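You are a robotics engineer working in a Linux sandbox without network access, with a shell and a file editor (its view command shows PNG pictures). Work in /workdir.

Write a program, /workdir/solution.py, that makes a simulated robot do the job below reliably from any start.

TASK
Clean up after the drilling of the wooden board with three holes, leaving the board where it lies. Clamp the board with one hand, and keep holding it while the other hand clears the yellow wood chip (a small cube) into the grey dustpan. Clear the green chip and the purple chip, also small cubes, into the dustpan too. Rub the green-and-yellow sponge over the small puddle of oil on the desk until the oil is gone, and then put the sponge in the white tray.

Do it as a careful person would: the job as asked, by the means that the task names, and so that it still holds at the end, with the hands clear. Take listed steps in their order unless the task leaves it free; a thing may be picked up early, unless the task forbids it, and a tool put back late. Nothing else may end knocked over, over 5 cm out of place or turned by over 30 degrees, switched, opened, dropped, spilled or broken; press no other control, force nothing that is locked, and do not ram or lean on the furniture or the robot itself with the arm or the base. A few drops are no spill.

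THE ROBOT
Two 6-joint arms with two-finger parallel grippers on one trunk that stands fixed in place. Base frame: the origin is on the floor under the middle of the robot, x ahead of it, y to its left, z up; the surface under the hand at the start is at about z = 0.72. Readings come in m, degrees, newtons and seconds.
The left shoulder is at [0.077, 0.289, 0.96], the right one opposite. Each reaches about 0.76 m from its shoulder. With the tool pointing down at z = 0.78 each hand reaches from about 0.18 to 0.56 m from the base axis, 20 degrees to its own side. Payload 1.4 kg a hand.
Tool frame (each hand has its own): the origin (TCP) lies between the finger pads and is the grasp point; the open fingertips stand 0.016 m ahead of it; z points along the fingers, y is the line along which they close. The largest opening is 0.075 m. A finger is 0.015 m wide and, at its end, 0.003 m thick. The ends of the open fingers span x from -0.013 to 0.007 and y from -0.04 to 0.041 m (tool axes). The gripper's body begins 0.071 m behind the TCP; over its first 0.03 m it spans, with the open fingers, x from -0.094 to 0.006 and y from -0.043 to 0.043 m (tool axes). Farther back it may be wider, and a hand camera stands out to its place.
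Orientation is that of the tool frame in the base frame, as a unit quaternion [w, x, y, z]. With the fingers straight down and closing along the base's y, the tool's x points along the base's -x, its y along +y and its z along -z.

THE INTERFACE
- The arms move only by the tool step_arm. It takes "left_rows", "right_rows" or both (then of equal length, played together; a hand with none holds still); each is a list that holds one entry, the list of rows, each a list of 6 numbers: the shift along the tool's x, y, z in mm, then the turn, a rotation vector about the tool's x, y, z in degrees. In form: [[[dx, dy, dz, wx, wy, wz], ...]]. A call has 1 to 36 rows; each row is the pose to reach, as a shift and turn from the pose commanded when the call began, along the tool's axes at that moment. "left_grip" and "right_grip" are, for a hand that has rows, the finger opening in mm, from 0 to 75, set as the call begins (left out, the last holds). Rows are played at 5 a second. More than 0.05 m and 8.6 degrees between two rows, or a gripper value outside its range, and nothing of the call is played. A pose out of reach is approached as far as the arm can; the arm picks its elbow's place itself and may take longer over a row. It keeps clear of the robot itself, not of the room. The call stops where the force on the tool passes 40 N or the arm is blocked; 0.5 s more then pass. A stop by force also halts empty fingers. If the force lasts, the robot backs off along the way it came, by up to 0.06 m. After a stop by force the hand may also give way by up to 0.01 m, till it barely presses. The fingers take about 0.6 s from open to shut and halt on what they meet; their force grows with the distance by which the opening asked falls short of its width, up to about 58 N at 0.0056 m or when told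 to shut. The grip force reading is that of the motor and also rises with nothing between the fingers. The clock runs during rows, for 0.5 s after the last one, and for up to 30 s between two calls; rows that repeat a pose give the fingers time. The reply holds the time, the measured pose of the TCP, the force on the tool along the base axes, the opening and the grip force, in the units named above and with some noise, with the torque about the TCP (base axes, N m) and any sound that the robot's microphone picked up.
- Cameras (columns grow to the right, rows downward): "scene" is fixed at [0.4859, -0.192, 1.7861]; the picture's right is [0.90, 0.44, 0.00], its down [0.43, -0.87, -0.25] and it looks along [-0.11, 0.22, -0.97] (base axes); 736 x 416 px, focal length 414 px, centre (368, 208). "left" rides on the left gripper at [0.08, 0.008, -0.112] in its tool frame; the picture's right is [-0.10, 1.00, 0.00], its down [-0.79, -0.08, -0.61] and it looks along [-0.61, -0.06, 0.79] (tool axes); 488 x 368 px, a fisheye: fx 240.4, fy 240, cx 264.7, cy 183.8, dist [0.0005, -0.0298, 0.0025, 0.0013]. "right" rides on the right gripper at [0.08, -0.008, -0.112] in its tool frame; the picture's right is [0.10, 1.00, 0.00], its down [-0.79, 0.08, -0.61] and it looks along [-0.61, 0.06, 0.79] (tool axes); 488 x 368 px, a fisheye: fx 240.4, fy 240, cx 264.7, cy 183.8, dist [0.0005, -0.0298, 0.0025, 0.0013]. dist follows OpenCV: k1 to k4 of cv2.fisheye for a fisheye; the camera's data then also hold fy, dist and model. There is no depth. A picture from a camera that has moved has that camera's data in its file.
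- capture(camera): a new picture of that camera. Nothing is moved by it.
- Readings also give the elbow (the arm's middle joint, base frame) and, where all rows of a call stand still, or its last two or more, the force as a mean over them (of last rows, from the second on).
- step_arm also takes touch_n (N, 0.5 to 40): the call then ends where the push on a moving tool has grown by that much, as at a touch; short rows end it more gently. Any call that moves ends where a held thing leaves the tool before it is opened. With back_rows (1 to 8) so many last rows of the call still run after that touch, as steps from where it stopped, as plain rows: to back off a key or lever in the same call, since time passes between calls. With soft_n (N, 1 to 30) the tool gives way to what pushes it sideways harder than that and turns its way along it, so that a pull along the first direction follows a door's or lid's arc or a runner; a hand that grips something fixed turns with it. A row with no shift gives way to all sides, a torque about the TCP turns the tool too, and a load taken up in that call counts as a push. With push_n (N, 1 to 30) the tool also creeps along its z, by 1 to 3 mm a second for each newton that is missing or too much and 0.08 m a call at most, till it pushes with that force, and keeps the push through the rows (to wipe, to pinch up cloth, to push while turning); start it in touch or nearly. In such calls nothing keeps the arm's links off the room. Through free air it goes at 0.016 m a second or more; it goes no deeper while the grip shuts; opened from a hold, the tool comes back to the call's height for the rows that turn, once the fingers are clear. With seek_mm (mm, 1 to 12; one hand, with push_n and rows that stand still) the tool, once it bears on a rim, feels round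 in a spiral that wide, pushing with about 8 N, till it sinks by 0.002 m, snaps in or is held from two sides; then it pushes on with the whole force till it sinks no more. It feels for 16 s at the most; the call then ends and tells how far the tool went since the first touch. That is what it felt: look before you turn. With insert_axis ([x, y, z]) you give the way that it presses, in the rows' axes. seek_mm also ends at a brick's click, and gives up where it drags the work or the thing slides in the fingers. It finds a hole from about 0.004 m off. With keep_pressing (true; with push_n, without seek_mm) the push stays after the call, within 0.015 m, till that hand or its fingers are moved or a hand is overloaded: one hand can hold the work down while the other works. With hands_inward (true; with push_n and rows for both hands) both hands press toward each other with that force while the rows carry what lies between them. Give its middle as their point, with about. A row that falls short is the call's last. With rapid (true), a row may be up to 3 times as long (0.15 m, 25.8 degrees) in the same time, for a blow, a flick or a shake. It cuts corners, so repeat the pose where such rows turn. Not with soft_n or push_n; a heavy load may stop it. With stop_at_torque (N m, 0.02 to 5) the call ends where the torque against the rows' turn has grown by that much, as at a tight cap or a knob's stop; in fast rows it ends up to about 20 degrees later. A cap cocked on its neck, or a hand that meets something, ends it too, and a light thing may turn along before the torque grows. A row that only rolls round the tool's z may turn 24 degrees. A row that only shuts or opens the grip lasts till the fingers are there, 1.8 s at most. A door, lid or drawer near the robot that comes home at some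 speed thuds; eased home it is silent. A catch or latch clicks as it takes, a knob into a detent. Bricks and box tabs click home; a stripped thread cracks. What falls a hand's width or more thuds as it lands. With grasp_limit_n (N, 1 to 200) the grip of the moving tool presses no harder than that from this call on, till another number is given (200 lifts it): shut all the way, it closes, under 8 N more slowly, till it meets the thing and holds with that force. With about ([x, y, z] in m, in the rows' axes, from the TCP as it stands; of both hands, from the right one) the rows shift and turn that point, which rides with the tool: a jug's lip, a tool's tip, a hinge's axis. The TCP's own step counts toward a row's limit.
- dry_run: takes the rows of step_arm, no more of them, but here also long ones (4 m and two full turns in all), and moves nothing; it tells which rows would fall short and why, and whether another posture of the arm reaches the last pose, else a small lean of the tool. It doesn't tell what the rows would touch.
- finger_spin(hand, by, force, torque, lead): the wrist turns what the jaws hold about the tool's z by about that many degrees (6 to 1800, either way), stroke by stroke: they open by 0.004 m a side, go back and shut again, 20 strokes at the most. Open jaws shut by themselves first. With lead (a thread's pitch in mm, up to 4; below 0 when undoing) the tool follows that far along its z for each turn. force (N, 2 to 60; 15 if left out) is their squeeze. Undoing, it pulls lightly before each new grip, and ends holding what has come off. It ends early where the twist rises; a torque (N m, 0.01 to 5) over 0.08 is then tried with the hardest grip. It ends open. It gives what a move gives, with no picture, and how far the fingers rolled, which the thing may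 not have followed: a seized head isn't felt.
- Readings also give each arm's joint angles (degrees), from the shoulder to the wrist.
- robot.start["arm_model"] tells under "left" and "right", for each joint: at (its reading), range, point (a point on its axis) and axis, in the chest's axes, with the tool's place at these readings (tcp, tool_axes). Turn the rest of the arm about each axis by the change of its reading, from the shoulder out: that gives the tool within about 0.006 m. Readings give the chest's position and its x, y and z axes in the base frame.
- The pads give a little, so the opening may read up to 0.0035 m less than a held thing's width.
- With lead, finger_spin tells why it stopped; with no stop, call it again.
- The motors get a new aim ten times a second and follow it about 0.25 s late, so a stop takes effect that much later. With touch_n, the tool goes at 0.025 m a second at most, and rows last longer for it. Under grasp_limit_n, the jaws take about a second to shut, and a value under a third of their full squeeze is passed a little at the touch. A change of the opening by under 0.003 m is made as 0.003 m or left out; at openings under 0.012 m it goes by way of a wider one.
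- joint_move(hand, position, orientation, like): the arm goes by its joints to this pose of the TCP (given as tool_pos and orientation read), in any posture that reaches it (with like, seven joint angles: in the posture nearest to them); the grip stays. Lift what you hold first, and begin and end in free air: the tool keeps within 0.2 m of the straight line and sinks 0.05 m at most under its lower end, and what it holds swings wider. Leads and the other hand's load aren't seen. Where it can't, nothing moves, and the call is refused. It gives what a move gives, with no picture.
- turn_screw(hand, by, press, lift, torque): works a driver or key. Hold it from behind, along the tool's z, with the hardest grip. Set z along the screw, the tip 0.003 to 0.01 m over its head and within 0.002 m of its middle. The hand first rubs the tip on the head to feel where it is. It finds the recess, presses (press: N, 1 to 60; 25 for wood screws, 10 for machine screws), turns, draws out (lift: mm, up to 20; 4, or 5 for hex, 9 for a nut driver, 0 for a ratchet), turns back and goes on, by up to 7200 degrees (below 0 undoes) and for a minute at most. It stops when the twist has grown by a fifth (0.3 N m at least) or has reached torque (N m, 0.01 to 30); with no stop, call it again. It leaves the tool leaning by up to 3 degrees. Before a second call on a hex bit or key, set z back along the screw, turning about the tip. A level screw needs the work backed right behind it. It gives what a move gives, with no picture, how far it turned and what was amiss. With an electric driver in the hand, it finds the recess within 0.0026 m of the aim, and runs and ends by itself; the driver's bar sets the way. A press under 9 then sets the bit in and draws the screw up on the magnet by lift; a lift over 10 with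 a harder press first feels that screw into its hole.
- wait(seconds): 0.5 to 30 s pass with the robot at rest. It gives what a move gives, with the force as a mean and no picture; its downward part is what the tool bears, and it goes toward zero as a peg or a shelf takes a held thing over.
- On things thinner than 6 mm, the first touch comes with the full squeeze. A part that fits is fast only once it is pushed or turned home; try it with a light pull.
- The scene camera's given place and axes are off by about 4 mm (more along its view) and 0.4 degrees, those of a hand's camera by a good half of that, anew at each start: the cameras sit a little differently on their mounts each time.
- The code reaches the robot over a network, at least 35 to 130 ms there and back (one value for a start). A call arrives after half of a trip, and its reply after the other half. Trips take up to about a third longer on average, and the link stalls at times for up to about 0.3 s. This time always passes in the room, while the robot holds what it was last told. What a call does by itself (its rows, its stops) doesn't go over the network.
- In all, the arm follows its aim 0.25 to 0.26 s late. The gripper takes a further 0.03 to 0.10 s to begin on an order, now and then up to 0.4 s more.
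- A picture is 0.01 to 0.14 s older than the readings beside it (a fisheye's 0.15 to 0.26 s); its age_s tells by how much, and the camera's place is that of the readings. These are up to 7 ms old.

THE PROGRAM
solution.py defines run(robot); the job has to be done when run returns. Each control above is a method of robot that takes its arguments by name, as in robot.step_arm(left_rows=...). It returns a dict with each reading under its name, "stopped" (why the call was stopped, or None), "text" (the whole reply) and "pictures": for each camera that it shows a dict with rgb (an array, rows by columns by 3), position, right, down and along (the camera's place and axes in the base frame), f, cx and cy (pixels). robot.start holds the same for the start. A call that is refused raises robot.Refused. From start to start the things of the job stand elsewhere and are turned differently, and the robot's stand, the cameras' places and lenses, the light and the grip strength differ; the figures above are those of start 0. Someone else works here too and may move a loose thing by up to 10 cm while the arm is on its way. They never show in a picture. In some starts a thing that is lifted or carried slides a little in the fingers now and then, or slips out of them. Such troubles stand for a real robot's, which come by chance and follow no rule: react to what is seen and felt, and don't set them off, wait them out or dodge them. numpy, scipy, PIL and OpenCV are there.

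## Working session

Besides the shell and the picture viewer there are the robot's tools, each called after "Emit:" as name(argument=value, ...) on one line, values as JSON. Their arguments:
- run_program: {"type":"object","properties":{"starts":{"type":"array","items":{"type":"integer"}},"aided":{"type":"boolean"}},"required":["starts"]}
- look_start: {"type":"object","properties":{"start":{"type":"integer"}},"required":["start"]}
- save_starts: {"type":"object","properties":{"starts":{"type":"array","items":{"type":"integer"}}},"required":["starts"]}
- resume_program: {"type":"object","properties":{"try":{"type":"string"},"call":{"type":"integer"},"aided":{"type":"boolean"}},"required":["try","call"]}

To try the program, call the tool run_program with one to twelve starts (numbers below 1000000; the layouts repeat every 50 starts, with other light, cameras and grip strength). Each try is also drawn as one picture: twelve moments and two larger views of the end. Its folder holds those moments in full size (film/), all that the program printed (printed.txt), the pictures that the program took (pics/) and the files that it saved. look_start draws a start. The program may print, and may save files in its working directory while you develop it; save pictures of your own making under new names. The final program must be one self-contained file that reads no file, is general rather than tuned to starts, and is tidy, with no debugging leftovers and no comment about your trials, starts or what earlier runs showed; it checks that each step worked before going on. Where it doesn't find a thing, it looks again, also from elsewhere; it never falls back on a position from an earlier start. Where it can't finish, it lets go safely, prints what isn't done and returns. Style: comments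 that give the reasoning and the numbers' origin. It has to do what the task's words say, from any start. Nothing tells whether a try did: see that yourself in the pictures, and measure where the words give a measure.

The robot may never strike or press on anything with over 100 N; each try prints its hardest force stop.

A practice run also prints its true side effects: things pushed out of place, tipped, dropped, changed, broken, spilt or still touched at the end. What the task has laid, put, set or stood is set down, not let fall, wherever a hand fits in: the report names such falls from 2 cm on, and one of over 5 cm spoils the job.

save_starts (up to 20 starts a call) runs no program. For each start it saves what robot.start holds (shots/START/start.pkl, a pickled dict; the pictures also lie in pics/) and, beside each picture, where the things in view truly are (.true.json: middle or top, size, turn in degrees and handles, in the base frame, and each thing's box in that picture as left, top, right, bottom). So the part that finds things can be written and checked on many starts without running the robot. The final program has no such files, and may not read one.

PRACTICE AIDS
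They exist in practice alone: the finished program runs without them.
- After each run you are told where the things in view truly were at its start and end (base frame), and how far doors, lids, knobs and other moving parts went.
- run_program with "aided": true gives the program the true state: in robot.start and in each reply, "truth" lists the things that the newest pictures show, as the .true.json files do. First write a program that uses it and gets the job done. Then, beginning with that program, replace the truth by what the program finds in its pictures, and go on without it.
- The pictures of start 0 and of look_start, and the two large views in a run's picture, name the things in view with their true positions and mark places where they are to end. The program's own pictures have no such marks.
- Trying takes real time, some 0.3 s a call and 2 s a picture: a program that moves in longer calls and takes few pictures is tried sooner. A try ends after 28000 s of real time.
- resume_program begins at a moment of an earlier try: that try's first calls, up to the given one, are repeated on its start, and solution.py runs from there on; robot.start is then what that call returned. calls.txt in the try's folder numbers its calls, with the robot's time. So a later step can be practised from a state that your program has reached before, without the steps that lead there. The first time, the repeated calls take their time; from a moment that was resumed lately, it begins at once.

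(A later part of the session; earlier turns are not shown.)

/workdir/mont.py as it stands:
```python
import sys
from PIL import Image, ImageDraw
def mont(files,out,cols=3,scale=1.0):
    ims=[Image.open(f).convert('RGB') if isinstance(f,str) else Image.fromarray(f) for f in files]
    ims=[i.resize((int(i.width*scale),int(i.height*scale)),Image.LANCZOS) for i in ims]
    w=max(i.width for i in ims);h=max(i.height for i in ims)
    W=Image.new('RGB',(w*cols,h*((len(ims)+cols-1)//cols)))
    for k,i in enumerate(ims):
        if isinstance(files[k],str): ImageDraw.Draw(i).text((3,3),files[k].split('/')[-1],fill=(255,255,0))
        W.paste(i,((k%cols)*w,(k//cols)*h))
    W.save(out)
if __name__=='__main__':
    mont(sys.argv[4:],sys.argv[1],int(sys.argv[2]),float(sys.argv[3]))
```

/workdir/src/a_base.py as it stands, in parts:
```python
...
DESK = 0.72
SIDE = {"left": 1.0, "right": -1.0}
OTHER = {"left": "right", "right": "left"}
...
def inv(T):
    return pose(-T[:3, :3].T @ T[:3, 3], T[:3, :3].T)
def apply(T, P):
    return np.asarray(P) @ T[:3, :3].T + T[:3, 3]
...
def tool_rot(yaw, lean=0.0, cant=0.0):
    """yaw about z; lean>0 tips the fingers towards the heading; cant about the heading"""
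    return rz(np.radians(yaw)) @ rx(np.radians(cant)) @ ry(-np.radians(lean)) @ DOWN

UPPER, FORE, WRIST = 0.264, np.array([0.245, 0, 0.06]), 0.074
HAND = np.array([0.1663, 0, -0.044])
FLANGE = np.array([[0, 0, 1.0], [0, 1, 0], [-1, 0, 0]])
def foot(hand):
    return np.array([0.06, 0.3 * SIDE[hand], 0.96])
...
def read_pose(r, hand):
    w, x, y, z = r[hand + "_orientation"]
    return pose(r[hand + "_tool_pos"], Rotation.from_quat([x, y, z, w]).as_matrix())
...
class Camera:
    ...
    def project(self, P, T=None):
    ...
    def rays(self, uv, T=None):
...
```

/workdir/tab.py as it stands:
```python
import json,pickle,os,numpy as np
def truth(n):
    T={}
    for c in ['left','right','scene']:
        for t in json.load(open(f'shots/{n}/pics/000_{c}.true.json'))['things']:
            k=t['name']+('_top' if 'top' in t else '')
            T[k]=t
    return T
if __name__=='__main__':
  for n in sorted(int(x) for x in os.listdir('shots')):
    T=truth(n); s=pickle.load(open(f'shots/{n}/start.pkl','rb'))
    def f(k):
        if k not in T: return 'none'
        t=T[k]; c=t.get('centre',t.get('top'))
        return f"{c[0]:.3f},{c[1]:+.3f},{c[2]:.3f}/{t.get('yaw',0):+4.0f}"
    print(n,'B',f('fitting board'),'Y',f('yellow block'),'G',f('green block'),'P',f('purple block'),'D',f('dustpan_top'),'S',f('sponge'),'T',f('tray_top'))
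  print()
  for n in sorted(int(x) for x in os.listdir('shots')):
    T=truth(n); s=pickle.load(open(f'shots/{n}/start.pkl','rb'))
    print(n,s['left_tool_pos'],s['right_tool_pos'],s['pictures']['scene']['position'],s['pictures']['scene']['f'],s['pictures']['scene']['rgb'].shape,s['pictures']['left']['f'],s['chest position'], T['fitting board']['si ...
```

```bash
cd /workdir
cat > src/b_arm.py <<'E'

def _turn(axis, a):
    a = np.asarray(a, float)
    i, j = (axis + 1) % 3, (axis + 2) % 3
    R = np.zeros(a.shape + (3, 3))
    R[..., axis, axis] = 1
    R[..., i, i] = R[..., j, j] = np.cos(a)
    R[..., j, i] = np.sin(a)
    R[..., i, j] = -np.sin(a)
    return R
rx = lambda a: _turn(0, a)
ry = lambda a: _turn(1, a)
rz = lambda a: _turn(2, a)
def pose(p, R):
    p = np.asarray(p, float)
    T = np.zeros(np.broadcast_shapes(p.shape[:-1], R.shape[:-2]) + (4, 4))
    T[..., :3, :3] = R; T[..., :3, 3] = p; T[..., 3, 3] = 1
    return T
def frames(hand, q):
    q = np.moveaxis(np.asarray(q, float), -1, 0)
    R1 = rz(q[0]); sh = foot(hand) + R1 @ [0.02, 0, 0]
    R2 = R1 @ ry(q[1]); el = sh + R2 @ [0, 0, UPPER]
    R3 = R2 @ ry(q[2] - np.pi / 2); j4 = el + R3 @ FORE
    R4 = R3 @ ry(q[3]); w = j4 + R4 @ [WRIST, 0, 0]
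    R6 = R4 @ rz(q[4]) @ rx(q[5])
    return [pose(sh, R2), pose(el, R3), pose(j4, R4), pose(w + R6 @ HAND, R6 @ FLANGE)]
def ik(hand, T):
    R6 = T[..., :3, :3] @ FLANGE.T
    w = T[..., :3, 3] - R6 @ HAND - foot(hand)
    a1 = np.arctan2(w[..., 1], w[..., 0])
    M = rz(-a1) @ R6
    a5 = np.arcsin(np.clip(M[..., 1, 0], -1, 1))
    pitch = np.arctan2(-M[..., 2, 0], M[..., 0, 0])
    a6 = np.arctan2(-M[..., 1, 2], M[..., 1, 1])
    r = np.hypot(w[..., 0], w[..., 1]) - 0.02 - WRIST * np.cos(pitch)
    z = w[..., 2] + WRIST * np.sin(pitch)
    f = np.hypot(FORE[0], FORE[2])
    c = (r * r + z * z - UPPER ** 2 - f * f) / (2 * UPPER * f)
    bend = np.arccos(np.clip(c, -1, 1))
    q2 = np.arctan2(r, z) - np.arctan2(f * np.sin(bend), UPPER + f * np.cos(bend))
    q3 = bend + np.arctan2(FORE[2], FORE[0])
    return np.stack([a1, q2, q3, pitch - (q2 + q3 - np.pi / 2), a5, a6], -1)
LIMIT = np.radians([[-140, -85, 30, -85, -80, -114], [140, 115, 170, 85, 80, 114]])
def in_range(q):
    return np.all((q > LIMIT[0]) & (q < LIMIT[1]), -1)

FINGER = np.array([[-.003, .002, .009, .007], [0, .003, -.003, .007], [-.015, .003, -.003, .007],
    [-.002, .006, -.018, .009], [-.019, .006, -.018, .009], [-.036, .005, -.019, .008],
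    [-.005, .009, -.036, .012], [-.028, .009, -.036, .012], [-.052, .008, -.036, .011],
    [-.006, .012, -.056, .014], [-.032, .012, -.056, .014], [-.058, .012, -.056, .014], [-.083, .012, -.054, .014]])
def hand_balls(hand, opening):
    f = FINGER + [0, opening / 2, 0, 0]
    body = [[x, y, -.074, .017] for x in (-.009, -.044, -.079) for y in (-.032, 0, .032)]
    motor = [[-.044, 0, z, .033] for z in (-.1, -.125, -.15, -.175)] + [[-.085, 0, -.098, .018]]
    cam = [[x, 0, -.116, .009] for x in (0, .02, .04, .06)] + [[.087, .008 * SIDE[hand], -.121, .018]]
    return np.vstack([f, f * [1, -1, 1, 1], body, motor, cam])
LINK_BALLS = [np.array([[0, 0, z, .04] for z in (.1, .15, .2)]),
    np.array([[0, 0, 0, .05], [0.01, 0, .05, .048]] + [[x, 0, .06, r] for x, r in ((.06, .04), (.1, .035), (.135, .035), (.17, .036), (.205, .04))]),
    np.array([[0, 0, 0, .044], [.04, 0, .02, .034], [.074, 0, .058, .04]])]
def balls(hand, q, opening):
    out = []
    for F, B in zip(frames(hand, q), LINK_BALLS + [hand_balls(hand, opening)]):
        P = np.einsum("...ij,kj->...ki", F[..., :3, :3], B[:, :3]) + F[..., None, :3, 3]
        out.append(np.concatenate([P, np.broadcast_to(B[:, 3:], P.shape[:-1] + (1,))], -1))
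    return np.concatenate(out, -2)
def gaps(A, B):
    """A (n,k,4), B (m,l,4) -> (n,m)"""
    A = A.astype(np.float32); B = B.astype(np.float32)
    b = B.reshape(-1, 4); bb = (b[:, :3] ** 2).sum(1)
    out = np.empty((len(A), len(B)), np.float32)
    for i, a in enumerate(A):
        d = np.sqrt(np.maximum((a[:, :3] ** 2).sum(1)[:, None] + bb - 2 * a[:, :3] @ b[:, :3].T, 0)) - a[:, 3:]
        out[i] = (d.min(0) - b[:, 3]).reshape(len(B), -1).min(1)
    return out
E
cat > t6.py <<'E'
exec(open('src/a_base.py').read());exec(open('src/b_arm.py').read())
from tab import truth
import itertools,sys
np.set_printoptions(precision=3,suppress=True,linewidth=160)
def ok(hand,Ts,w):
    Ts=np.array(Ts);q=ik(hand,Ts);m=in_range(q);B=balls(hand,q,w)
    m&=((B[...,2]-B[...,3]).min(1)>DESK+0.001)&((B[:,-1,2]-B[:,-1,3])>DESK+0.012)
    return m,B
def clamps(b):
    c=np.array(b['centre']);y=b['yaw'];R=rz(np.radians(y));out=[];lab=[]
    G=[('across',0,s,90,0.075) for s in (-0.09,-0.03,-0.01,0.01,0.03,0.05,0.07,0.088)]+[('end',0,0.093,0,0.03),('web',0,0.012,0,0.035)]+[('side',x,s,90,0.035) for x in(-0.0245,0.0245) for s in (0.04,0.07)]
    for name,x,s,a,w in G:
        for f in (0,180):
            for lean in range(-40,56,5):
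                Rt=tool_rot(y+a+f,lean); tip=c+R@[x,s,-0.002]
                out.append(pose(tip-Rt@[0,0,0.009],Rt));lab.append((name,x,s,round((y+a+f+180)%360-180),lean,w))
    return out,lab
def picks(b):
    c=np.array(b['centre']);out=[];lab=[]
    for f in range(4):
        for lean in range(-40,61,5):
          for cant in (-10,0,10):
            Rt=tool_rot(b['yaw']+90*f,lean,cant);out.append(pose(c-Rt@[0,0,0.005],Rt));lab.append((round((b['yaw']+90*f+180)%360-180),lean,cant))
    return out,lab
if __name__=='__main__':
  for n in range(50):
    T=truth(n);C,cl=clamps(T['fitting board']);P,pl=picks(T['yellow block'])
    line=f"{n:2d} B{T['fitting board']['centre'][:2]} {T['fitting board']['yaw']:+4.0f}"
    for ch in ['right','left']:
        mp,Bp=ok(OTHER[ch],P,0.05)
        for fam in (['across'],['end','web','side']):
            idx=[i for i,l in enumerate(cl) if l[0] in fam]
            mc,Bc=ok(ch,[C[i] for i in idx],0.07 if fam==['across'] else 0.02)
            if not mc.any() or not mp.any(): line+=' | none'; continue
            g=gaps(Bp[mp],Bc[mc]);i,j=np.unravel_index(g.argmax(),g.shape)
            l=cl[np.array(idx)[mc][j]]
            line+=f" | {g.max()*1000:4.0f}"+(f" {l[0]} {l[2]} h{l[3]} l{l[4]} P{pl[np.flatnonzero(mp)[i]]}" if ch=='right' else '')
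    print(line)
E
time python3 t6.py
```

```text
 0 B[0.551, -0.111] +114 |   60 across 0.088 h24 l45 P(-21, 50, -10) |   72 end 0.093 h-66 l-30 P(-21, 45, -10) | none |   51
 1 B[0.48, 0.01] +180 |  132 across 0.088 h-90 l-30 P(45, -35, -10) |  117 side 0.07 h-90 l-30 P(45, -35, -10) |    2 |   12
 2 B[0.499, -0.118]  -28 |   -9 across 0.03 h62 l15 P(-73, 35, 10) |   11 end 0.093 h-28 l25 P(-73, 50, 10) | none |  112
 3 B[0.487, -0.059]  +16 |    7 across 0.088 h-74 l15 P(-29, 60, 10) |   20 end 0.093 h16 l10 P(-29, 60, 10) |  114 |  100
 4 B[0.481, 0.057]  -81 |    5 across 0.05 h9 l30 P(-126, -40, 10) |   39 web 0.012 h-81 l-30 P(-36, 60, 10) |   27 |  106
 5 B[0.48, -0.04] +180 |  131 across 0.088 h-90 l-30 P(45, -30, -10) |  114 side 0.07 h-90 l-30 P(45, -30, -10) |    3 |   27
 6 B[0.484, -0.173]  -17 |    8 across 0.088 h73 l0 P(-62, 50, 10) |   39 end 0.093 h-17 l10 P(-62, 50, 10) | none |  117
 7 B[0.539, -0.066]  -83 |    5 across 0.088 h7 l35 P(-38, 55, -10) |   38 web 0.012 h-83 l-30 P(-38, 60, 10) |  -10 |   23
 8 B[0.512, -0.035] -134 |   31 across 0.088 h136 l-5 P(-89, 60, 10) |   98 end 0.093 h46 l45 P(-89, 60, 10) |    3 |   -1
 9 B[0.471, -0.027] -175 |  131 across 0.088 h-85 l-30 P(50, -35, -10) |  116 side 0.07 h-85 l-30 P(50, -35, -10) |    5 |   21
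10 B[0.459, -0.069] +178 |  131 across 0.088 h-92 l-30 P(43, -30, -10) |  114 side 0.07 h-92 l-30 P(43, -30, -10) |    8 |   44
11 B[0.53, -0.09] +180 |  110 across 0.088 h90 l45 P(-45, 55, -10) |   92 end 0.093 h0 l0 P(-45, 55, -10) |    2 |   -7
12 B[0.53, -0.043]  +36 |  -20 across 0.01 h-54 l25 P(-9, 55, 10) |   -8 side 0.07 h-54 l20 P(-9, 60, 10) |  121 |  107
13 B[0.522, 0.0] +114 |   60 across 0.088 h24 l45 P(-21, 50, -10) |   80 end 0.093 h-66 l-30 P(-21, 25, -10) |   54 |   71
14 B[0.47, -0.039] +177 |  131 across 0.088 h-93 l-30 P(42, -30, -10) |  114 side 0.07 h-93 l-30 P(42, -30, -10) |    6 |   36
15 B[0.449, -0.043] -176 |  132 across 0.088 h-86 l-30 P(49, -35, -10) |  117 side 0.07 h-86 l-30 P(49, -35, -10) |    6 |   34
16 B[0.48, 0.01] +180 |  132 across 0.088 h-90 l-30 P(45, -35, -10) |  117 side 0.07 h-90 l-30 P(45, -35, -10) |    2 |   12
17 B[0.417, -0.044] -180 |  132 across 0.088 h-90 l-30 P(45, -35, -10) |  117 side 0.07 h-90 l-30 P(45, -35, -10) |   12 |   42
18 B[0.539, -0.042]  -80 |    6 across 0.088 h10 l35 P(-35, 55, -10) |   39 web 0.012 h-80 l-30 P(-35, 60, 10) |   -8 |   23
19 B[0.559, -0.026] -174 |  109 across 0.088 h96 l45 P(-39, 55, -10) |   91 end 0.093 h6 l30 P(-39, 55, -10) |    2 |  -24
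20 B[0.502, -0.045]  -55 |    8 across 0.088 h35 l30 P(-10, 55, -10) |   20 web 0.012 h-55 l0 P(-10, 60, 10) | none |   97
21 B[0.48, -0.04] +180 |  131 across 0.088 h-90 l-30 P(45, -30, -10) |  114 side 0.07 h-90 l-30 P(45, -30, -10) |    3 |   27
22 B[0.613, -0.123] +103 | none | none | none |   43
23 B[0.505, -0.07]  +89 |   60 across 0.088 h-1 l45 P(-46, 50, -10) |   73 end 0.093 h-91 l-30 P(-46, 40, -10) |   60 |   67
24 B[0.561, -0.039] -147 | none |  112 end 0.093 h33 l45 P(78, -40, 0) |  -14 |   -9
25 B[0.647, -0.16]  -84 |   -8 across 0.03 h6 l40 P(-39, 55, -10) |   -5 side 0.04 h6 l40 P(-39, 55, 0) | none | none
26 B[0.544, -0.066]  +98 |   60 across 0.088 h8 l45 P(-37, 50, -10) |   71 end 0.093 h-82 l-30 P(-37, 45, -10) |   59 |   55
27 B[0.613, -0.053]  -91 |   -8 across 0.03 h-1 l40 P(-46, 55, -10) |   -5 side 0.04 h-1 l40 P(-46, 55, 0) |  -16 | none
28 B[0.474, -0.056]  -12 |    2 across -0.09 h-102 l-30 P(-57, 60, 10) |   16 end 0.093 h-12 l20 P(-57, 60, 10) |  131 |  117
29 B[0.519, 0.033]  +95 |   59 across 0.088 h5 l45 P(-40, 45, -10) |   62 end 0.093 h95 l45 P(-40, 30, -10) |   60 |   55
30 B[0.531, -0.065]   +2 |    1 across -0.09 h-88 l-30 P(-43, 60, 10) |   11 end 0.093 h2 l25 P(-43, 60, 10) |  113 |  104
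31 B[0.583, -0.143]  -79 |    6 across 0.088 h11 l35 P(-34, 55, -10) |    3 side 0.07 h11 l30 P(-34, 60, 10) | none | none
32 B[0.521, -0.103]  +99 |   59 across 0.088 h9 l45 P(-36, 50, -10) |   71 end 0.093 h-81 l-30 P(-36, 45, -10) |   80 |   62
33 B[0.59, -0.022] -108 |   -8 across 0.03 h-18 l40 P(-63, 55, -10) |   23 web 0.012 h72 l45 P(-153, -40, 10) |   -8 |   -5
34 B[0.53, -0.04] +180 |  110 across 0.088 h90 l45 P(-45, 55, -10) |   98 side 0.07 h-90 l-30 P(45, -5, -10) |    2 |  -12
35 B[0.446, -0.102]   +3 |   17 across 0.088 h93 l-5 P(-42, 60, 10) |   40 end 0.093 h3 l10 P(-42, 55, 10) |  121 |  109
36 B[0.513, -0.011]  -91 |    8 across 0.05 h-1 l25 P(-136, -40, 10) |   39 web 0.012 h-91 l-30 P(-46, 60, 10) |    5 |   39
37 B[0.582, -0.113]  +96 |   20 across 0.088 h6 l45 P(-39, 60, 10) |   40 end 0.093 h-84 l-30 P(-39, 60, 10) |   48 |   53
38 B[0.545, -0.097] -120 |    9 across 0.088 h-30 l30 P(-75, 55, -10) |   98 end 0.093 h60 l45 P(-75, 60, 10) |   -6 |  -10
39 B[0.488, -0.038]   +3 |    1 across -0.09 h-87 l-30 P(-42, 60, 10) |   21 end 0.093 h3 l20 P(-42, 60, 10) |  123 |  113
40 B[0.471, -0.018]   +8 |    2 across -0.09 h-82 l-30 P(-37, 60, 10) |   28 end 0.093 h8 l45 P(-127, 35, 10) |  119 |  105
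41 B[0.501, -0.048] +102 |   60 across 0.088 h12 l45 P(-33, 50, -10) |   78 end 0.093 h-78 l-30 P(-33, 30, -10) |   84 |   65
42 B[0.48, -0.04] +180 |  131 across 0.088 h-90 l-30 P(45, -30, -10) |  114 side 0.07 h-90 l-30 P(45, -30, -10) |    3 |   27
43 B[0.572, -0.134] +147 |   86 across 0.088 h57 l45 P(-78, 60, 10) |   92 end 0.093 h-33 l-5 P(-78, 60, 10) | none |  -16
44 B[0.5, -0.021]  -10 |    7 across 0.088 h80 l35 P(-145, -30, 10) |   12 web 0.012 h-10 l20 P(-145, -30, 10) |  132 |  117
45 B[0.549, -0.146] +144 |   86 across 0.088 h54 l45 P(-81, 60, 10) |   97 end 0.093 h-36 l-15 P(-81, 60, 10) | none |  -14
46 B[0.493, -0.141] -116 |   49 across 0.07 h-26 l5 P(-161, -40, 10) |   98 end 0.093 h64 l25 P(-161, -40, 10) |   -6 |   -5
47 B[0.43, -0.04] +180 |  132 across 0.088 h-90 l-30 P(45, -35, -10) |  117 side 0.07 h-90 l-30 P(45, -35, -10) |   12 |   42
48 B[0.529, -0.102]  -89 |   10 across 0.088 h1 l25 P(-44, 55, -10) |   39 web 0.012 h-89 l-30 P(-44, 60, 10) |   -9 |   -3
49 B[0.538, -0.162]  +97 |   20 across 0.088 h7 l45 P(-38, 60, 10) |   41 end 0.093 h-83 l-30 P(-38, 60, 10) | none |   62
real	0m6.713s
user	0m12.769s
sys	0m0.212s
```

```bash
cd /workdir; cat > t7.py <<'E'
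exec(open('t6.py').read().split("if __name__")[0])
def over_board(B,b):
    R=rz(np.radians(b['yaw']));X=(B[...,:3]-np.array(b['centre']))@R
    d=np.linalg.norm(np.maximum(np.abs(X)-[0.032,0.1,0.013],0),axis=-1)-B[...,3]
    keep=np.ones(B.shape[1],bool); n0=13
    for k in list(range(6))+list(range(13,19)): keep[n0+k]=False
    return d[:,keep].min(1)>0.002
def clamps(b,offs):
    c=np.array(b['centre']);y=b['yaw'];R=rz(np.radians(y));out=[];lab=[]
    G=[('across',0,s,90,0.075) for s in (-0.09,-0.03,-0.01,0.01,0.03,0.05,0.07,0.088)]+[('end',0,0.093,0,0.03),('web',0,0.012,0,0.035)]+[('side',x,s,90,0.035) for x in(-0.0245,0.0245) for s in (0.04,0.055,0.07)]
    for name,x,s,a,w in G:
      for o in (offs if name!='across' else [0]):
        for f in (0,180):
            for lean in range(-35,51,5):
                Rt=tool_rot(y+a+f+o,lean); tip=c+R@[x,s,0.002]
                out.append(pose(tip-Rt@[0,0,0.009],Rt));lab.append((name,x,s,o,round((y+a+f+o+180)%360-180),lean,w))
    return out,lab
def presses(b):
    c=np.array(b['centre']);y=b['yaw'];R=rz(np.radians(y));out=[];lab=[]
    for x,s in ((0,.093),(0,.012),(.024,.05),(-.024,.05),(.024,.093),(-.024,.093)):
        for h in range(-120,121,20):
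            for lean in (0,20,40,60,75):
                for roll in (-90,-45,0,45,90):
                    Rt=tool_rot(h,lean)@rz(np.radians(roll)); out.append(pose(c+R@[x,s,0.018]-Rt@[0,0,0.012],Rt));lab.append(('press',x,s,h,lean,roll))
    return out,lab
def picks(b,offs):
    c=np.array(b['centre']);out=[];lab=[]
    for f in range(4):
      for o in offs:
        for lean in range(-40,56,5):
          for cant in (-10,0,10):
            Rt=tool_rot(b['yaw']+90*f+o,lean,cant);out.append(pose(c-Rt@[0,0,0.005],Rt));lab.append((o,round((b['yaw']+90*f+o+180)%360-180),lean,cant))
    return out,lab
for n in [2,3,4,6,7,8,12,18,20,22,24,25,27,28,30,31,33,35,36,37,38,39,40,44,48,49]:
    T=truth(n);b=T['fitting board']
    line=f"{n:2d} B{b['centre'][:2]} {b['yaw']:+4.0f}"
    for co,po in (([0],[0]),([0],[-30,-15,0,15,30,45]),([-40,-20,0,20,40],[0]),([-40,-20,0,20,40],[-30,-15,0,15,30,45]),(None,[0,-15,15])):
        C,cl=clamps(b,co) if co else presses(b);P,pl=picks(T['yellow block'],po)
        mp,Bp=ok('left',P,0.055);mp&=over_board(Bp,b)
        Ts=np.array(C);q=ik('right',Ts);w=np.array([0.064 if l[0]=='across' else 0.02 if co else 0 for l in cl])
        Bc=np.where((w>0.05)[:,None,None],balls('right',q,0.064),balls('right',q,0.02))
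        mc=in_range(q)&((Bc[...,2]-Bc[...,3]).min(1)>DESK+0.001)&((Bc[:,-1,2]-Bc[:,-1,3])>DESK+0.012)&over_board(Bc,b)
        if not mc.any() or not mp.any(): line+=' | none'; continue
        g=gaps(Bp[mp],Bc[mc]);i,j=np.unravel_index(g.argmax(),g.shape)
        line+=f" | {g.max()*1000:4.0f}"
        if co and len(co)>1 and len(po)>1 or not co: line+=f" {cl[np.flatnonzero(mc)[j]][:6]} P{pl[np.flatnonzero(mp)[i]]}".replace(', ',' ').replace("'",'')
    print(line,flush=True)
E
time python3 t7.py
```

```text
 2 B[0.499, -0.118]  -28 |   14 |   44 |   20 |   49 (end 0 0.093 20 -8 25) P(-30 -13 55 -10) |   53 (press -0.024 0.093 20 20 45) P(-15 2 55 0)
 3 B[0.487, -0.059]  +16 |   12 |   35 |   18 |   36 (side -0.0245 0.07 20 126 20) P(45 -164 -40 10) |   84 (press -0.024 0.093 20 75 -90) P(15 -104 50 10)
 4 B[0.481, 0.057]  -81 |   35 |   45 |   86 |   95 (end 0 0.093 -20 79 45) P(30 -6 55 -10) |  119 (press 0.024 0.093 80 60 45) P(0 -36 55 -10)
 6 B[0.484, -0.173]  -17 |   41 |   59 |   47 |   60 (end 0 0.093 20 3 15) P(30 -32 55 10) |   62 (press 0.024 0.093 -40 20 0) P(15 -47 55 10)
 7 B[0.539, -0.066]  -83 |   34 |   45 |   85 |   89 (end 0 0.093 -20 77 50) P(30 -8 55 -10) |   89 (press 0.024 0.093 60 40 0) P(15 -23 55 0)
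 8 B[0.512, -0.035] -134 |   91 |  107 |  116 |  133 (end 0 0.093 40 -94 -35) P(45 -44 55 0) |  140 (press -0.024 0.093 80 75 90) P(-15 -14 50 10)
12 B[0.53, -0.043]  +36 |   -8 |   22 |   13 |   24 (side -0.0245 0.07 40 -14 50) P(15 -84 45 10) |   88 (press -0.024 0.093 20 75 -90) P(15 -84 55 0)
18 B[0.539, -0.042]  -80 |   35 |   45 |   71 |   76 (end 0 0.093 -40 60 40) P(15 -20 55 -10) |   89 (press 0.024 0.093 60 40 0) P(15 -20 55 0)
20 B[0.502, -0.045]  -55 |   20 |   29 |   61 |   61 (end 0 0.093 -40 85 50) P(0 -10 55 -10) |   68 (press 0.024 0.093 80 40 0) P(-15 -25 55 0)
22 B[0.613, -0.123] +103 | none | none | none | none | none
24 B[0.561, -0.039] -147 |  113 |  113 |  121 |  121 (end 0 0.093 40 73 50) P(0 78 -30 0) |  141 (press 0.024 0.093 40 75 90) P(15 -87 50 -10)
25 B[0.647, -0.16]  -84 |   -6 |   -2 |   44 |   44 (side 0.0245 0.055 40 46 50) P(0 -39 55 10) |   33 (press 0 0.012 60 60 45) P(0 -39 55 0)
27 B[0.613, -0.053]  -91 |   -6 |   15 |   55 |   58 (side 0.0245 0.07 40 39 45) P(15 -31 55 -10) |   79 (press 0.024 0.05 60 60 45) P(0 -46 55 -10)
28 B[0.474, -0.056]  -12 |   17 |   34 |   20 |   44 (side -0.0245 0.04 20 98 15) P(-15 -162 -40 0) |   54 (press 0.024 0.05 60 20 -45) P(-15 -162 -40 0)
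30 B[0.531, -0.065]   +2 |    2 |    7 |   11 |   11 (side -0.0245 0.055 40 132 10) P(0 -43 55 10) |   40 (press -0.024 0.093 -20 75 -90) P(0 -43 45 -10)
31 B[0.583, -0.143]  -79 |    9 |   13 |   62 |   62 (end 0 0.093 -40 61 50) P(0 -34 55 0) |   68 (press 0.024 0.093 60 60 45) P(-15 -49 55 -10)
33 B[0.59, -0.022] -108 |   22 |   35 |   86 |   96 (end 0 0.093 -20 52 50) P(30 -33 55 -10) |  130 (press 0.024 0.093 60 60 45) P(15 -48 55 -10)
35 B[0.446, -0.102]   +3 |   38 |   44 |   43 |   46 (end 0 0.093 -20 -17 0) P(15 -27 55 0) |   64 (press -0.024 0.093 0 60 -90) P(15 -117 55 10)
36 B[0.513, -0.011]  -91 |   35 |   45 |   86 |   97 (end 0 0.093 -20 69 40) P(30 -16 55 0) |  130 (press 0.024 0.093 80 60 45) P(15 -31 55 -10)
37 B[0.582, -0.113]  +96 | none | none | none | none | none
38 B[0.545, -0.097] -120 |   91 |  107 |   99 |  112 (end 0 0.093 20 80 50) P(30 -45 55 -10) |  134 (press 0.024 0.093 60 75 90) P(0 -75 55 -10)
39 B[0.488, -0.038]   +3 |    9 |   30 |   19 |   36 (side -0.0245 0.055 20 113 20) P(-30 -162 -40 0) |   74 (press -0.024 0.093 0 75 -90) P(15 -117 55 10)
40 B[0.471, -0.018]   +8 |   42 |   42 |   42 |   42 (end 0 0.093 -40 148 -35) P(15 -112 40 10) |   85 (press -0.024 0.093 0 75 -90) P(15 -112 50 10)
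44 B[0.5, -0.021]  -10 |   12 |   25 |   14 |   28 (side -0.0245 0.04 20 100 20) P(-15 -160 -40 10) |   52 (press 0 0.093 -20 75 -90) P(-15 20 25 -10)
48 B[0.529, -0.102]  -89 |   35 |   45 |   86 |   96 (end 0 0.093 -20 71 45) P(30 -14 55 -10) |   96 (press 0.024 0.093 60 60 45) P(-15 -59 50 10)
49 B[0.538, -0.162]  +97 | none | none | none | none | none
real	0m34.786s
user	1m4.705s
sys	0m0.451s
```

```bash
cd /workdir
cat > src/c_vis.py <<'E'

def box(x, y, z0, z1):
    return np.array([[a, b, c] for a in (-x / 2, x / 2) for b in (-y / 2, y / 2) for c in (z0, z1)])
def rounded(x, y, r, z):
    a = np.radians([0, 45, 90])
    quarter = np.c_[x / 2 - r + r * np.cos(a), y / 2 - r + r * np.sin(a), [z] * 3]
    return np.vstack([quarter * [i, j, 1] for i in (1, -1) for j in (1, -1)])
def ring(P):
    P = np.asarray(P, float)
    return np.stack([P, np.roll(P, -1, 0)], 1)
def rect(cx, cy, x, y, z):
    return ring([[cx + i * x / 2, cy + j * y / 2, z] for i, j in ((-1, -1), (1, -1), (1, 1), (-1, 1))])
_a = np.radians(np.arange(0, 360, 30))
HOLES = np.vstack([rect(0, .054, .034, .064, .026), ring(np.c_[.0174 * np.cos(_a), -.014 + .0174 * np.sin(_a), _a * 0 + .026])])
HULL = {"chip": box(.03, .03, 0, .03), "sponge": np.vstack([rounded(.09, .06, .008, z) for z in (.026, .032)]),
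    "tray": np.vstack([rounded(.16, .11, .015, .032), rounded(.16, .11, .015, .028), rounded(.14, .09, .012, 0)]),
    "pan": np.array([[x, s * .1225, z] for s in (1, -1) for x, z in ((-.08, 0), (-.08, .06), (.134, 0), (.134, .008))]),
    "board": box(.064, .2, 0, .026)}
CONTRAST = {"purple": (0, -1, 0), "green": (-1, 0, 0), "yellow": (0.3, 0, -1), "sponge": (-1, 0, 0), "tray": (-.7, 0, .7),
    "pan": (-1, 0, 0.2), "board": (0, -1, 0)}
CHIPS = ("yellow", "green", "purple")

class View(Camera):
    def __init__(self, pic, T=None):
        super().__init__(pic, T)
        img = cv2.GaussianBlur(self.rgb.astype(np.float32), (0, 0), 0.8)
        h, w = img.shape[:2]
        uv = np.stack(np.meshgrid(np.arange(0, w, 4), np.arange(0, h, 4)), -1)
        c = img[::4, ::4] + 2
        down = self.rays(uv)[..., 2] < -0.2
        m = down & (c[..., 0] > 1.35 * c[..., 2]) & (c[..., 0] < 3.5 * c[..., 2]) & (c[..., 0] > 0.9 * c[..., 1]) & (c[..., 0] < 1.5 * c[..., 1]) & (c[..., 1] > 70)
        self.desk = np.median(c[m], 0) if m.sum() > 50 else np.array([170., 141, 86])
        self.img = ((img + 2) / self.desk).astype(np.float32)
        L = np.log(self.img + 0.02)
        self.light, self.red, self.blue = L[..., 1], L[..., 0] - L[..., 1], L[..., 2] - L[..., 1]
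    def mask(self, name):
        l, r, b = self.light, self.red, self.blue
        if name == "purple": return (r > 0.45) & (b > 0.6) & (l + r > -1.7)
        if name in ("green", "sponge"): return (r < -0.5) & (l > -1.9)
        if name == "yellow": return (b < -0.8) & (np.abs(r - 0.1) < 0.22) & (l > -0.75)
        return (b > 0.22) & (r < 0)
    def sample(self, img, uv):
        uv = np.asarray(uv, np.float32)
        return cv2.remap(img, uv[..., 0], uv[..., 1], cv2.INTER_LINEAR, borderMode=cv2.BORDER_REPLICATE)

def placed(xyzyaw):
    return pose(xyzyaw[:3], rz(xyzyaw[3]))
def outline(name, Tobj, eye):
    """Edges (n,2,3) of the model in its own frame, and for each a point inside."""
    if name == "board":
        return HOLES, np.array([[0, .054, .026]] * 4 + [[0, -.014, .026]] * 12)
    V = HULL["chip" if name in CHIPS else name]
    e = apply(inv(Tobj), eye); d = V - e
    z = d.mean(0); z /= np.linalg.norm(z); x = np.cross(z, [0.31, 0.57, 0.76]); x /= np.linalg.norm(x); y = np.cross(z, x)
    idx = cv2.convexHull((np.c_[d @ x, d @ y] / np.maximum(d @ z, 1e-3)[:, None]).astype(np.float32), returnPoints=False)[:, 0]
    return ring(V[idx]), np.tile(V.mean(0), (len(idx), 1))
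def edge_points(view, T, name, place, reach, hidden=None):
    Tobj = placed(place)
    E, inside = outline(name, Tobj, T[:3, 3])
    ends = view.project(apply(Tobj, E), T)
    n = np.clip(np.linalg.norm(ends[:, 1] - ends[:, 0], axis=1) / 3, 1, 12).astype(int)
    k = np.repeat(np.arange(len(E)), n)
    s = np.concatenate([0.1 + 0.8 * (np.arange(m) + 0.5) / m for m in n])[:, None]
    P = E[k, 0] + s * (E[k, 1] - E[k, 0])
    uv = view.project(apply(Tobj, P), T)
    t = view.project(apply(Tobj, P + 0.01 * (E[k, 1] - E[k, 0])), T) - uv
    N = np.c_[t[:, 1], -t[:, 0]] / np.maximum(np.linalg.norm(t, axis=1, keepdims=True), 1e-9)
    N *= np.sign(((uv - view.project(apply(Tobj, P + 0.01 * (inside[k] - P)), T)) * N).sum(1))[:, None]
    steps = np.arange(-reach - 1, reach + 1.01, 0.5)
    prof = view.sample(view.img, uv[:, None] + steps[:, None] * N[:, None]) @ np.array(CONTRAST[name])
    g = prof[:, :-4] - prof[:, 4:]; at = steps[2:-2]
    i = np.clip((g * np.exp(-0.5 * (at / reach) ** 2)).argmax(1), 1, len(at) - 2); j = np.arange(len(g))
    a, b, c = g[j, i - 1], g[j, i], g[j, i + 1]
    off = at[i] + 0.5 * np.clip(0.5 * (a - c) / np.minimum(a - 2 * b + c, -1e-6), -1, 1)
    h, w = view.light.shape
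    seen = (uv[:, 0] > 3) & (uv[:, 0] < w - 4) & (uv[:, 1] > 3) & (uv[:, 1] < h - 4)
    if hidden is not None:
        seen &= view.sample(hidden, uv[None])[0] == 0
    return P[seen], (uv + off[:, None] * N)[seen], N[seen], np.clip((b[seen] - 0.03) / 0.07, 0, 1)

def nudged(T, d, pivot):
    """T turned about pivot by d[3:] and shifted by d[:3], all in base axes"""
    R = Rotation.from_rotvec(d[3:]).as_matrix()
    return pose(pivot + R @ (T[:3, 3] - pivot) + d[:3], R @ T[:3, :3])

def fit_view(view, T0, pivot, sig_cam, things, sig_thing, d0=None, start=None, reaches=(10, 6, 4, 2.5, 2.5), hidden=None):
    names = list(things)
    prior = np.r_[np.zeros(6), np.concatenate([things[n] for n in names])]
    sig = np.r_[sig_cam, np.concatenate([sig_thing[n] for n in names])]
    x = prior.copy()
    if d0 is not None: x[:6] = d0
    for i, n in enumerate(names):
        if start and n in start: x[6 + 4 * i:10 + 4 * i] = start[n]
    for reach in reaches:
        T = nudged(T0, x[:6], pivot)
        obs = [edge_points(view, T, n, x[6 + 4 * i:10 + 4 * i], reach, hidden) for i, n in enumerate(names)]
        uv, N, w = (np.concatenate([o[k] for o in obs]) for k in (1, 2, 3))
        owner = np.concatenate([np.full(len(o[0]), i) for i, o in enumerate(obs)])
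        P = np.concatenate([o[0] for o in obs])
        def miss(x):
            pl = x[6:].reshape(-1, 4)[owner]
            W = np.einsum("nij,nj->ni", rz(pl[:, 3]), P) + pl[:, :3]
            return ((view.project(W, nudged(T0, x[:6], pivot)) - uv) * N).sum(1)
        for _ in range(3):
            r = miss(x)
            J = np.stack([(miss(x + e) - r) / 1e-5 for e in np.eye(len(x)) * 1e-5], 1)
            W = w / (1 + (r / (0.35 * reach)) ** 2) ** 2 / 1.5 ** 2
            H = J.T @ (J * W[:, None]) + np.diag(sig ** -2.0)
            x = x - np.linalg.solve(H, J.T @ (W * r) + (x - prior) / sig ** 2)
    good = w * (np.abs(miss(x)) < 1.3)
    score = {n: (float(good[owner == i].sum()), int((owner == i).sum())) for i, n in enumerate(names)}
    return nudged(T0, x[:6], pivot), x[:6], {n: x[6 + 4 * i:10 + 4 * i] for i, n in enumerate(names)}, score, np.sqrt(np.diag(np.linalg.inv(H)))

def gripper_mask(view, Tcam, opening):
    """Where the hand hides the desk in its own picture; Tcam is the camera in the tool frame"""
    m = np.zeros(view.light.shape, np.uint8)
    parts = []
    for s in (1, -1):
        f = np.array([[.008, 0, .017], [-.012, 0, .017], [.008, .004, .017], [.008, .025, -.055], [.008, .025, -.066], [.008, 0, -.066], [-.094, 0, -.06], [-.06, 0, -.03]])
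        parts.append((f + [0, opening / 2, 0]) * [1, s, 1])
    parts.append(np.array([[x, y, z] for x in (.009, -.094) for y in (-.055, .055) for z in (-.062, -.2)]))
    for V in parts:
        P = (V[:, None, None] + np.linspace(0, 1, 5)[:, None] * (V[None, :, None] - V[:, None, None])).reshape(-1, 3)
        cv2.fillConvexPoly(m, cv2.convexHull(view.project(P, Tcam).round().astype(np.int32)), 1)
    return cv2.dilate(m, np.ones((9, 9), np.uint8))
E
cat > dev.py <<'E'
import pickle,glob,json
from tab import truth
from mont import mont
np.set_printoptions(precision=3,suppress=True,linewidth=170)
def true_things(n):
    T=truth(n);o={}
    for k,t in (('yellow','yellow block'),('green','green block'),('purple','purple block'),('board','fitting board')):
        o[k]=np.array(T[t]['centre'][:2]+[T[t]['foot_top_z'][0],np.radians(T[t]['yaw'])])
    for k,t in (('tray','tray_top'),('pan','dustpan_top')): o[k]=np.array(T[t]['top'][:2]+[DESK,np.radians(T[t]['yaw'])])
    c=np.array(T['sponge']['corners'])[:,:2];e=max((c[1]-c[0]+c[2]-c[3],c[2]-c[1]+c[3]-c[0]),key=np.linalg.norm)
    o['sponge']=np.array(T['sponge']['centre'][:2]+[DESK,np.arctan2(e[1],e[0])])
    return o
def draw(view,T,things,s=1,hidden=None):
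    im=cv2.resize(view.rgb,None,fx=s,fy=s,interpolation=cv2.INTER_CUBIC)
    for n,p in things.items():
        E,_=outline(n,placed(p),T[:3,3])
        if n=='board': E=np.vstack([E,rect(0,0,.064,.2,.026)])
        for a,b in E:
            P=a+np.linspace(0,1,max(2,int(np.linalg.norm(b-a)/0.005)))[:,None]*(b-a)
            for u in view.project(apply(placed(p),P),T): cv2.circle(im,tuple(int(round(v)) for v in (u+0.5)*s-0.5),0 if s<2 else 1,(255,0,0),-1)
    if hidden is not None:
        cs,_=cv2.findContours(cv2.resize(hidden,None,fx=s,fy=s),0,1); cv2.drawContours(im,cs,-1,(0,255,255),1)
    return im
E
cat > t8.py <<'E'
for f in ('src/a_base.py','src/b_arm.py','src/c_vis.py','dev.py'): exec(open(f).read())
def coarse(v,T0,pivot,th,hid):
    # brute force over tilt errors, scored by colour masks at the things' middles
    pts=[];ms=[]
    for n in th:
        if n=='board': continue
        m=cv2.GaussianBlur((v.mask(n)&(hid==0)).astype('float32'),(0,0),2)
        V=HULL['chip' if n in CHIPS else n]; c=V.mean(0); P=apply(placed(th[n]),c+0.75*(V-c)); pts.append(P);ms.append(m)
    best=(-1,None)
    for a in np.radians(np.arange(-7,7.1,1)):
      for b in np.radians(np.arange(-7,7.1,1)):
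        for c in np.radians([-4,-2,0,2,4]):
            d=np.array([0,0,0,a,b,c]);T=nudged(T0,d,pivot)
            s=sum(v.sample(m,v.project(P,T)[None]).mean() for P,m in zip(pts,ms))
            if s>best[0]: best=(s,d)
    return best[1]
def measure(pic,Tr,opening,th):
    v=View(pic);hid=gripper_mask(v,inv(Tr)@v.T,opening)
    d0=coarse(v,v.T,Tr[:3,3],th,hid)
    T,d,pl,sc,sd=fit_view(v,v.T,Tr[:3,3],[.015]*3+[.1]*3,th,{n:[.0004,.0004,.0001,.006] for n in th},d0=d0,hidden=hid,reaches=(12,12,8,6,4,2.5,2.5))
    return v,T,d,sc,sd,hid
if __name__=='__main__':
  tiles=[]
  for n in range(12):
    s=pickle.load(open(f'shots/{n}/start.pkl','rb'));th=true_things(n)
    for h in SIDE:
        v,T,d,sc,sd,hid=measure(s['pictures'][h],read_pose(s,h),0.075,th)
        print(n,h[0],(d[:3]*1000).round(1),np.degrees(d[3:]).round(1),'sd',(sd[:3]*1000).round(1),' '.join(f"{k[:2]}{a:.0f}/{b}" for k,(a,b) in sc.items()))
        if n<3: tiles.append(draw(v,T,th,1,hid))
  mont(tiles,'v/a.png',3)
E
time python3 t8.py
```

```text
0 l [-0.5 -4.2 -0.3] [ 1.1 -2.4  1.1] sd [1.4 1.  1.4] ye0/0 gr31/31 pu11/14 bo18/18 tr49/62 pa34/45 sp25/36
0 r [-5.2 -8.9 -8.5] [ 0.9 -2.2  0.7] sd [1.6 1.  1.3] ye5/8 gr4/30 pu0/0 bo25/40 tr48/67 pa31/43 sp19/20
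1 l [-6.2 -4.9  6.7] [0.6 0.2 3.9] sd [2.2 1.8 2. ] ye0/0 gr24/24 pu0/0 bo36/36 tr30/60 pa31/41 sp16/16
1 r [ -2.  -16.9 -14.5] [ 0.8 -0.4  0.6] sd [1.7 1.2 1.3] ye4/8 gr15/24 pu0/0 bo22/22 tr47/66 pa26/41 sp22/41
2 l [-2.4 -2.2 -3.1] [-1.1 -1.4 -0.9] sd [1.6 1.4 3. ] ye0/0 gr28/31 pu10/10 bo26/26 tr32/63 pa10/14 sp6/14
2 r [ -5.   -3.4 -17.1] [ 0.7 -0.1  2.7] sd [2.7 1.5 2.1] ye4/8 gr0/22 pu0/0 bo0/0 tr49/66 pa25/30 sp12/22
3 l [ -7.4 -10.4  -6.6] [-2.4 -4.3  4. ] sd [2.2 1.3 1.7] ye9/12 gr27/27 pu2/4 bo15/18 tr27/57 pa28/40 sp23/34
3 r [-0.9 -4.7 -4.3] [-1.3 -1.6  1.6] sd [2.1 1.8 1.3] ye16/22 gr23/23 pu18/18 bo16/16 tr30/66 pa35/41 sp6/13
4 l [-5.5 -1.7 -1.5] [-0.6 -0.8  2.2] sd [1.5 1.2 1.6] ye19/25 gr24/26 pu14/18 bo38/38 tr30/61 pa35/42 sp16/16
4 r [ 1.8 -2.4 -2.9] [ 0.6 -0.8  1.8] sd [1.9 1.5 1.3] ye17/24 gr23/26 pu0/0 bo3/3 tr30/66 pa36/43 sp30/41
5 l [0.7 6.6 0.7] [ 1.   1.6 -3.9] sd [2.5 1.4 2.3] ye22/26 gr28/28 pu4/4 bo13/13 tr42/61 pa32/44 sp0/11
5 r [ -0.7  -1.1 -10.2] [ 2.  -7.4  2. ] sd [2.2 1.5 2.3] ye8/20 gr4/22 pu8/9 bo28/28 tr32/66 pa39/54 sp10/23
6 l [-8.  15.2 -1.9] [2.3 2.  2.2] sd [1.9 1.7 1.8] ye9/19 gr26/26 pu18/22 bo19/22 tr31/64 pa26/34 sp16/36
6 r [ -3.4 -17.  -12.9] [1.4 1.  1.7] sd [2.6 2.  2.1] ye15/20 gr8/8 pu0/0 bo40/40 tr47/63 pa20/36 sp1/3
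7 l [-0.1 -2.3 -2.1] [ 0.4 -0.7 -2.5] sd [2.  1.7 2.2] ye0/0 gr28/28 pu18/18 bo13/14 tr53/60 pa16/23 sp0/0
7 r [ 2.1 -1.5 -6. ] [ 2.1 -1.4 -3.1] sd [2.  2.1 2.1] ye17/24 gr15/23 pu0/0 bo32/33 tr32/60 pa16/33 sp22/24
8 l [ 4.2  1.7 -4.6] [ 2.3 -0.4  1.2] sd [1.7 1.4 1.2] ye2/5 gr28/28 pu19/20 bo0/0 tr29/60 pa27/49 sp11/35
8 r [-10.1  -5.9 -18.5] [ 1.8 -5.5  2.7] sd [1.5 1.1 1.4] ye0/0 gr3/26 pu0/0 bo33/33 tr50/51 pa44/51 sp0/32
9 l [-5.  -6.7 -1.2] [ 1.1 -1.   1.5] sd [2.2 2.1 1.7] ye17/22 gr23/23 pu17/18 bo7/7 tr28/59 pa30/41 sp7/8
9 r [-11.2  -5.4  -9.3] [ 4.5 -2.7 -2. ] sd [1.2 1.3 1.3] ye14/24 gr21/26 pu0/0 bo9/9 tr42/54 pa31/44 sp23/45
10 l [-6.5 -3.2 -3.9] [-0.5 -0.2  1.6] sd [1.8 1.3 2.3] ye8/13 gr16/28 pu0/0 bo26/26 tr28/58 pa38/42 sp36/36
10 r [  3.3 -12.4   6.2] [ 2.8 -1.5  1.4] sd [1.8 1.2 1.7] ye11/22 gr24/24 pu10/10 bo31/31 tr30/66 pa28/43 sp36/36
11 l [-2.7 -0.8 -4. ] [ 0.  -0.3  2.2] sd [2.2 1.2 2.7] ye16/20 gr29/29 pu1/6 bo3/3 tr29/60 pa10/22 sp14/20
11 r [ -2.1  -8.5 -12.4] [ 1.3 -2.4  2. ] sd [1.7 1.3 1.8] ye0/0 gr1/26 pu0/0 bo17/17 tr55/64 pa28/37 sp30/40
real	0m6.491s
user	0m6.209s
sys	0m0.245s
```

View /workdir/v/a.png

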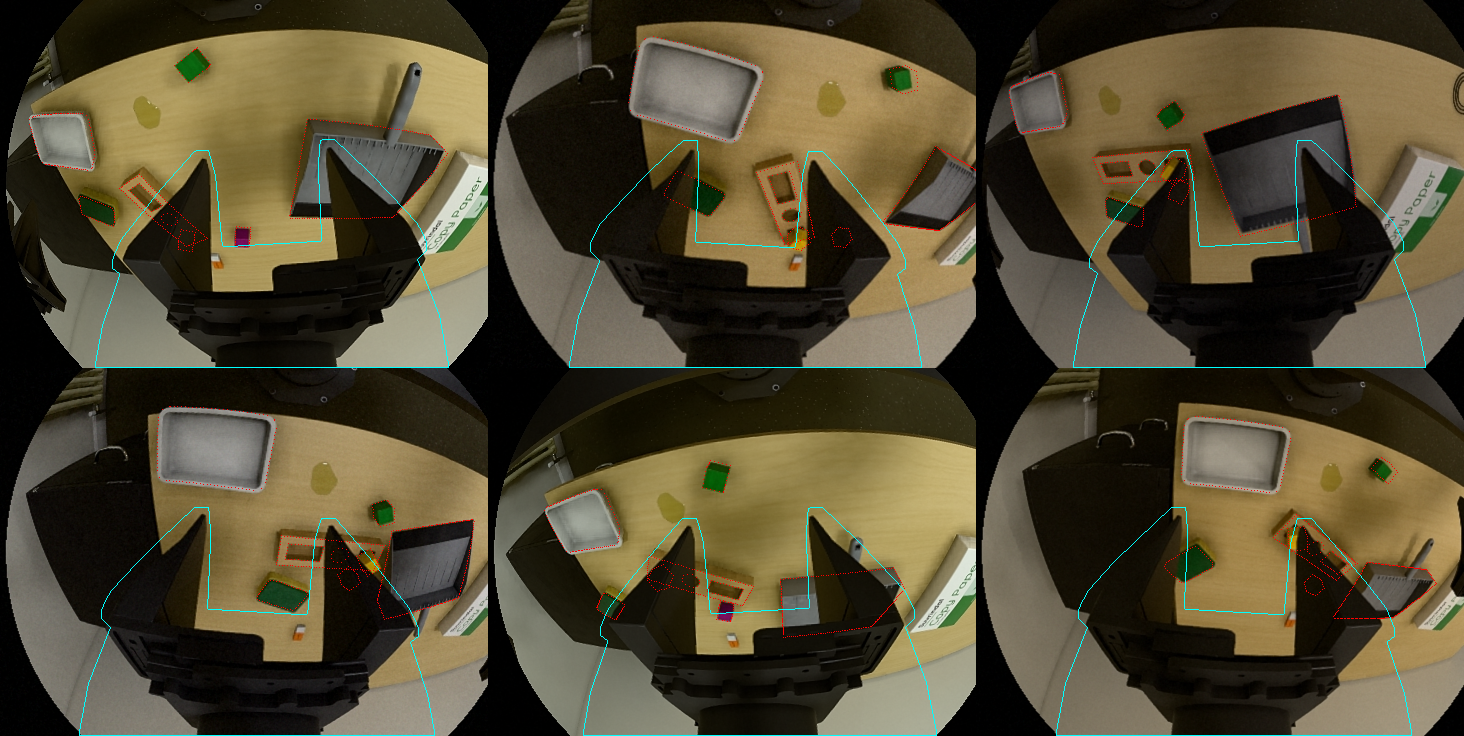

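```bash
cd /workdir; cat > t9.py <<'E'
__name__='x'
exec(open('t8.py').read())
tiles=[]
for n,h,k in [(0,'right','tray'),(4,'right','tray'),(0,'left','pan'),(6,'left','pan'),(10,'right','pan'),(10,'right','sponge')]:
    s=pickle.load(open(f'shots/{n}/start.pkl','rb'));th=true_things(n)
    v,T,d,sc,sd,hid=measure(s['pictures'][h],read_pose(s,h),0.075,{a:b for a,b in th.items() if a not in('tray','pan')})
    print(n,h[0],(d[:3]*1000).round(1),np.degrees(d[3:]).round(1),'sd',(sd[:3]*1000).round(1),' '.join(f"{k[:2]}{a:.0f}/{b}" for k,(a,b) in sc.items()))
    im=draw(v,T,th,3); c=(v.project(th[k][:3]+[0,0,0.02],T)*3).astype(int); c=np.clip(c,240,[488*3-240,368*3-240])
    tiles.append(im[c[1]-240:c[1]+240,c[0]-240:c[0]+240])
mont(tiles,'v/a.png',3)
E
time python3 t9.py
```

```text
0 r [-3.8  2.8  7. ] [-1.3  0.2 -0.3] sd [4.  5.3 2.5] ye3/7 gr28/28 pu0/0 bo41/41 sp20/20
4 r [ 7.3 -5.1  4.3] [0.6 0.6 2.1] sd [4.9 7.  4.1] ye18/24 gr24/24 pu0/0 bo3/3 sp40/41
0 l [ 2.7 -0.7  2.4] [ 0.5 -1.2  1.1] sd [2.3 1.6 4. ] ye0/0 gr31/31 pu13/13 bo19/19 sp30/36
6 l [-1.3 14.7  6.8] [2.4 4.3 2.3] sd [4.1 2.6 5.5] ye10/19 gr26/26 pu22/22 bo18/22 sp21/36
10 r [ 2.4 -3.5  9. ] [ 1.2 -1.3  0.8] sd [3.8 4.1 2.3] ye8/22 gr24/24 pu9/9 bo32/32 sp36/36
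10 r [ 2.4 -3.5  9. ] [ 1.2 -1.3  0.8] sd [3.8 4.1 2.3] ye8/22 gr24/24 pu9/9 bo32/32 sp36/36
real	0m2.105s
user	0m2.212s
sys	0m0.099s
```

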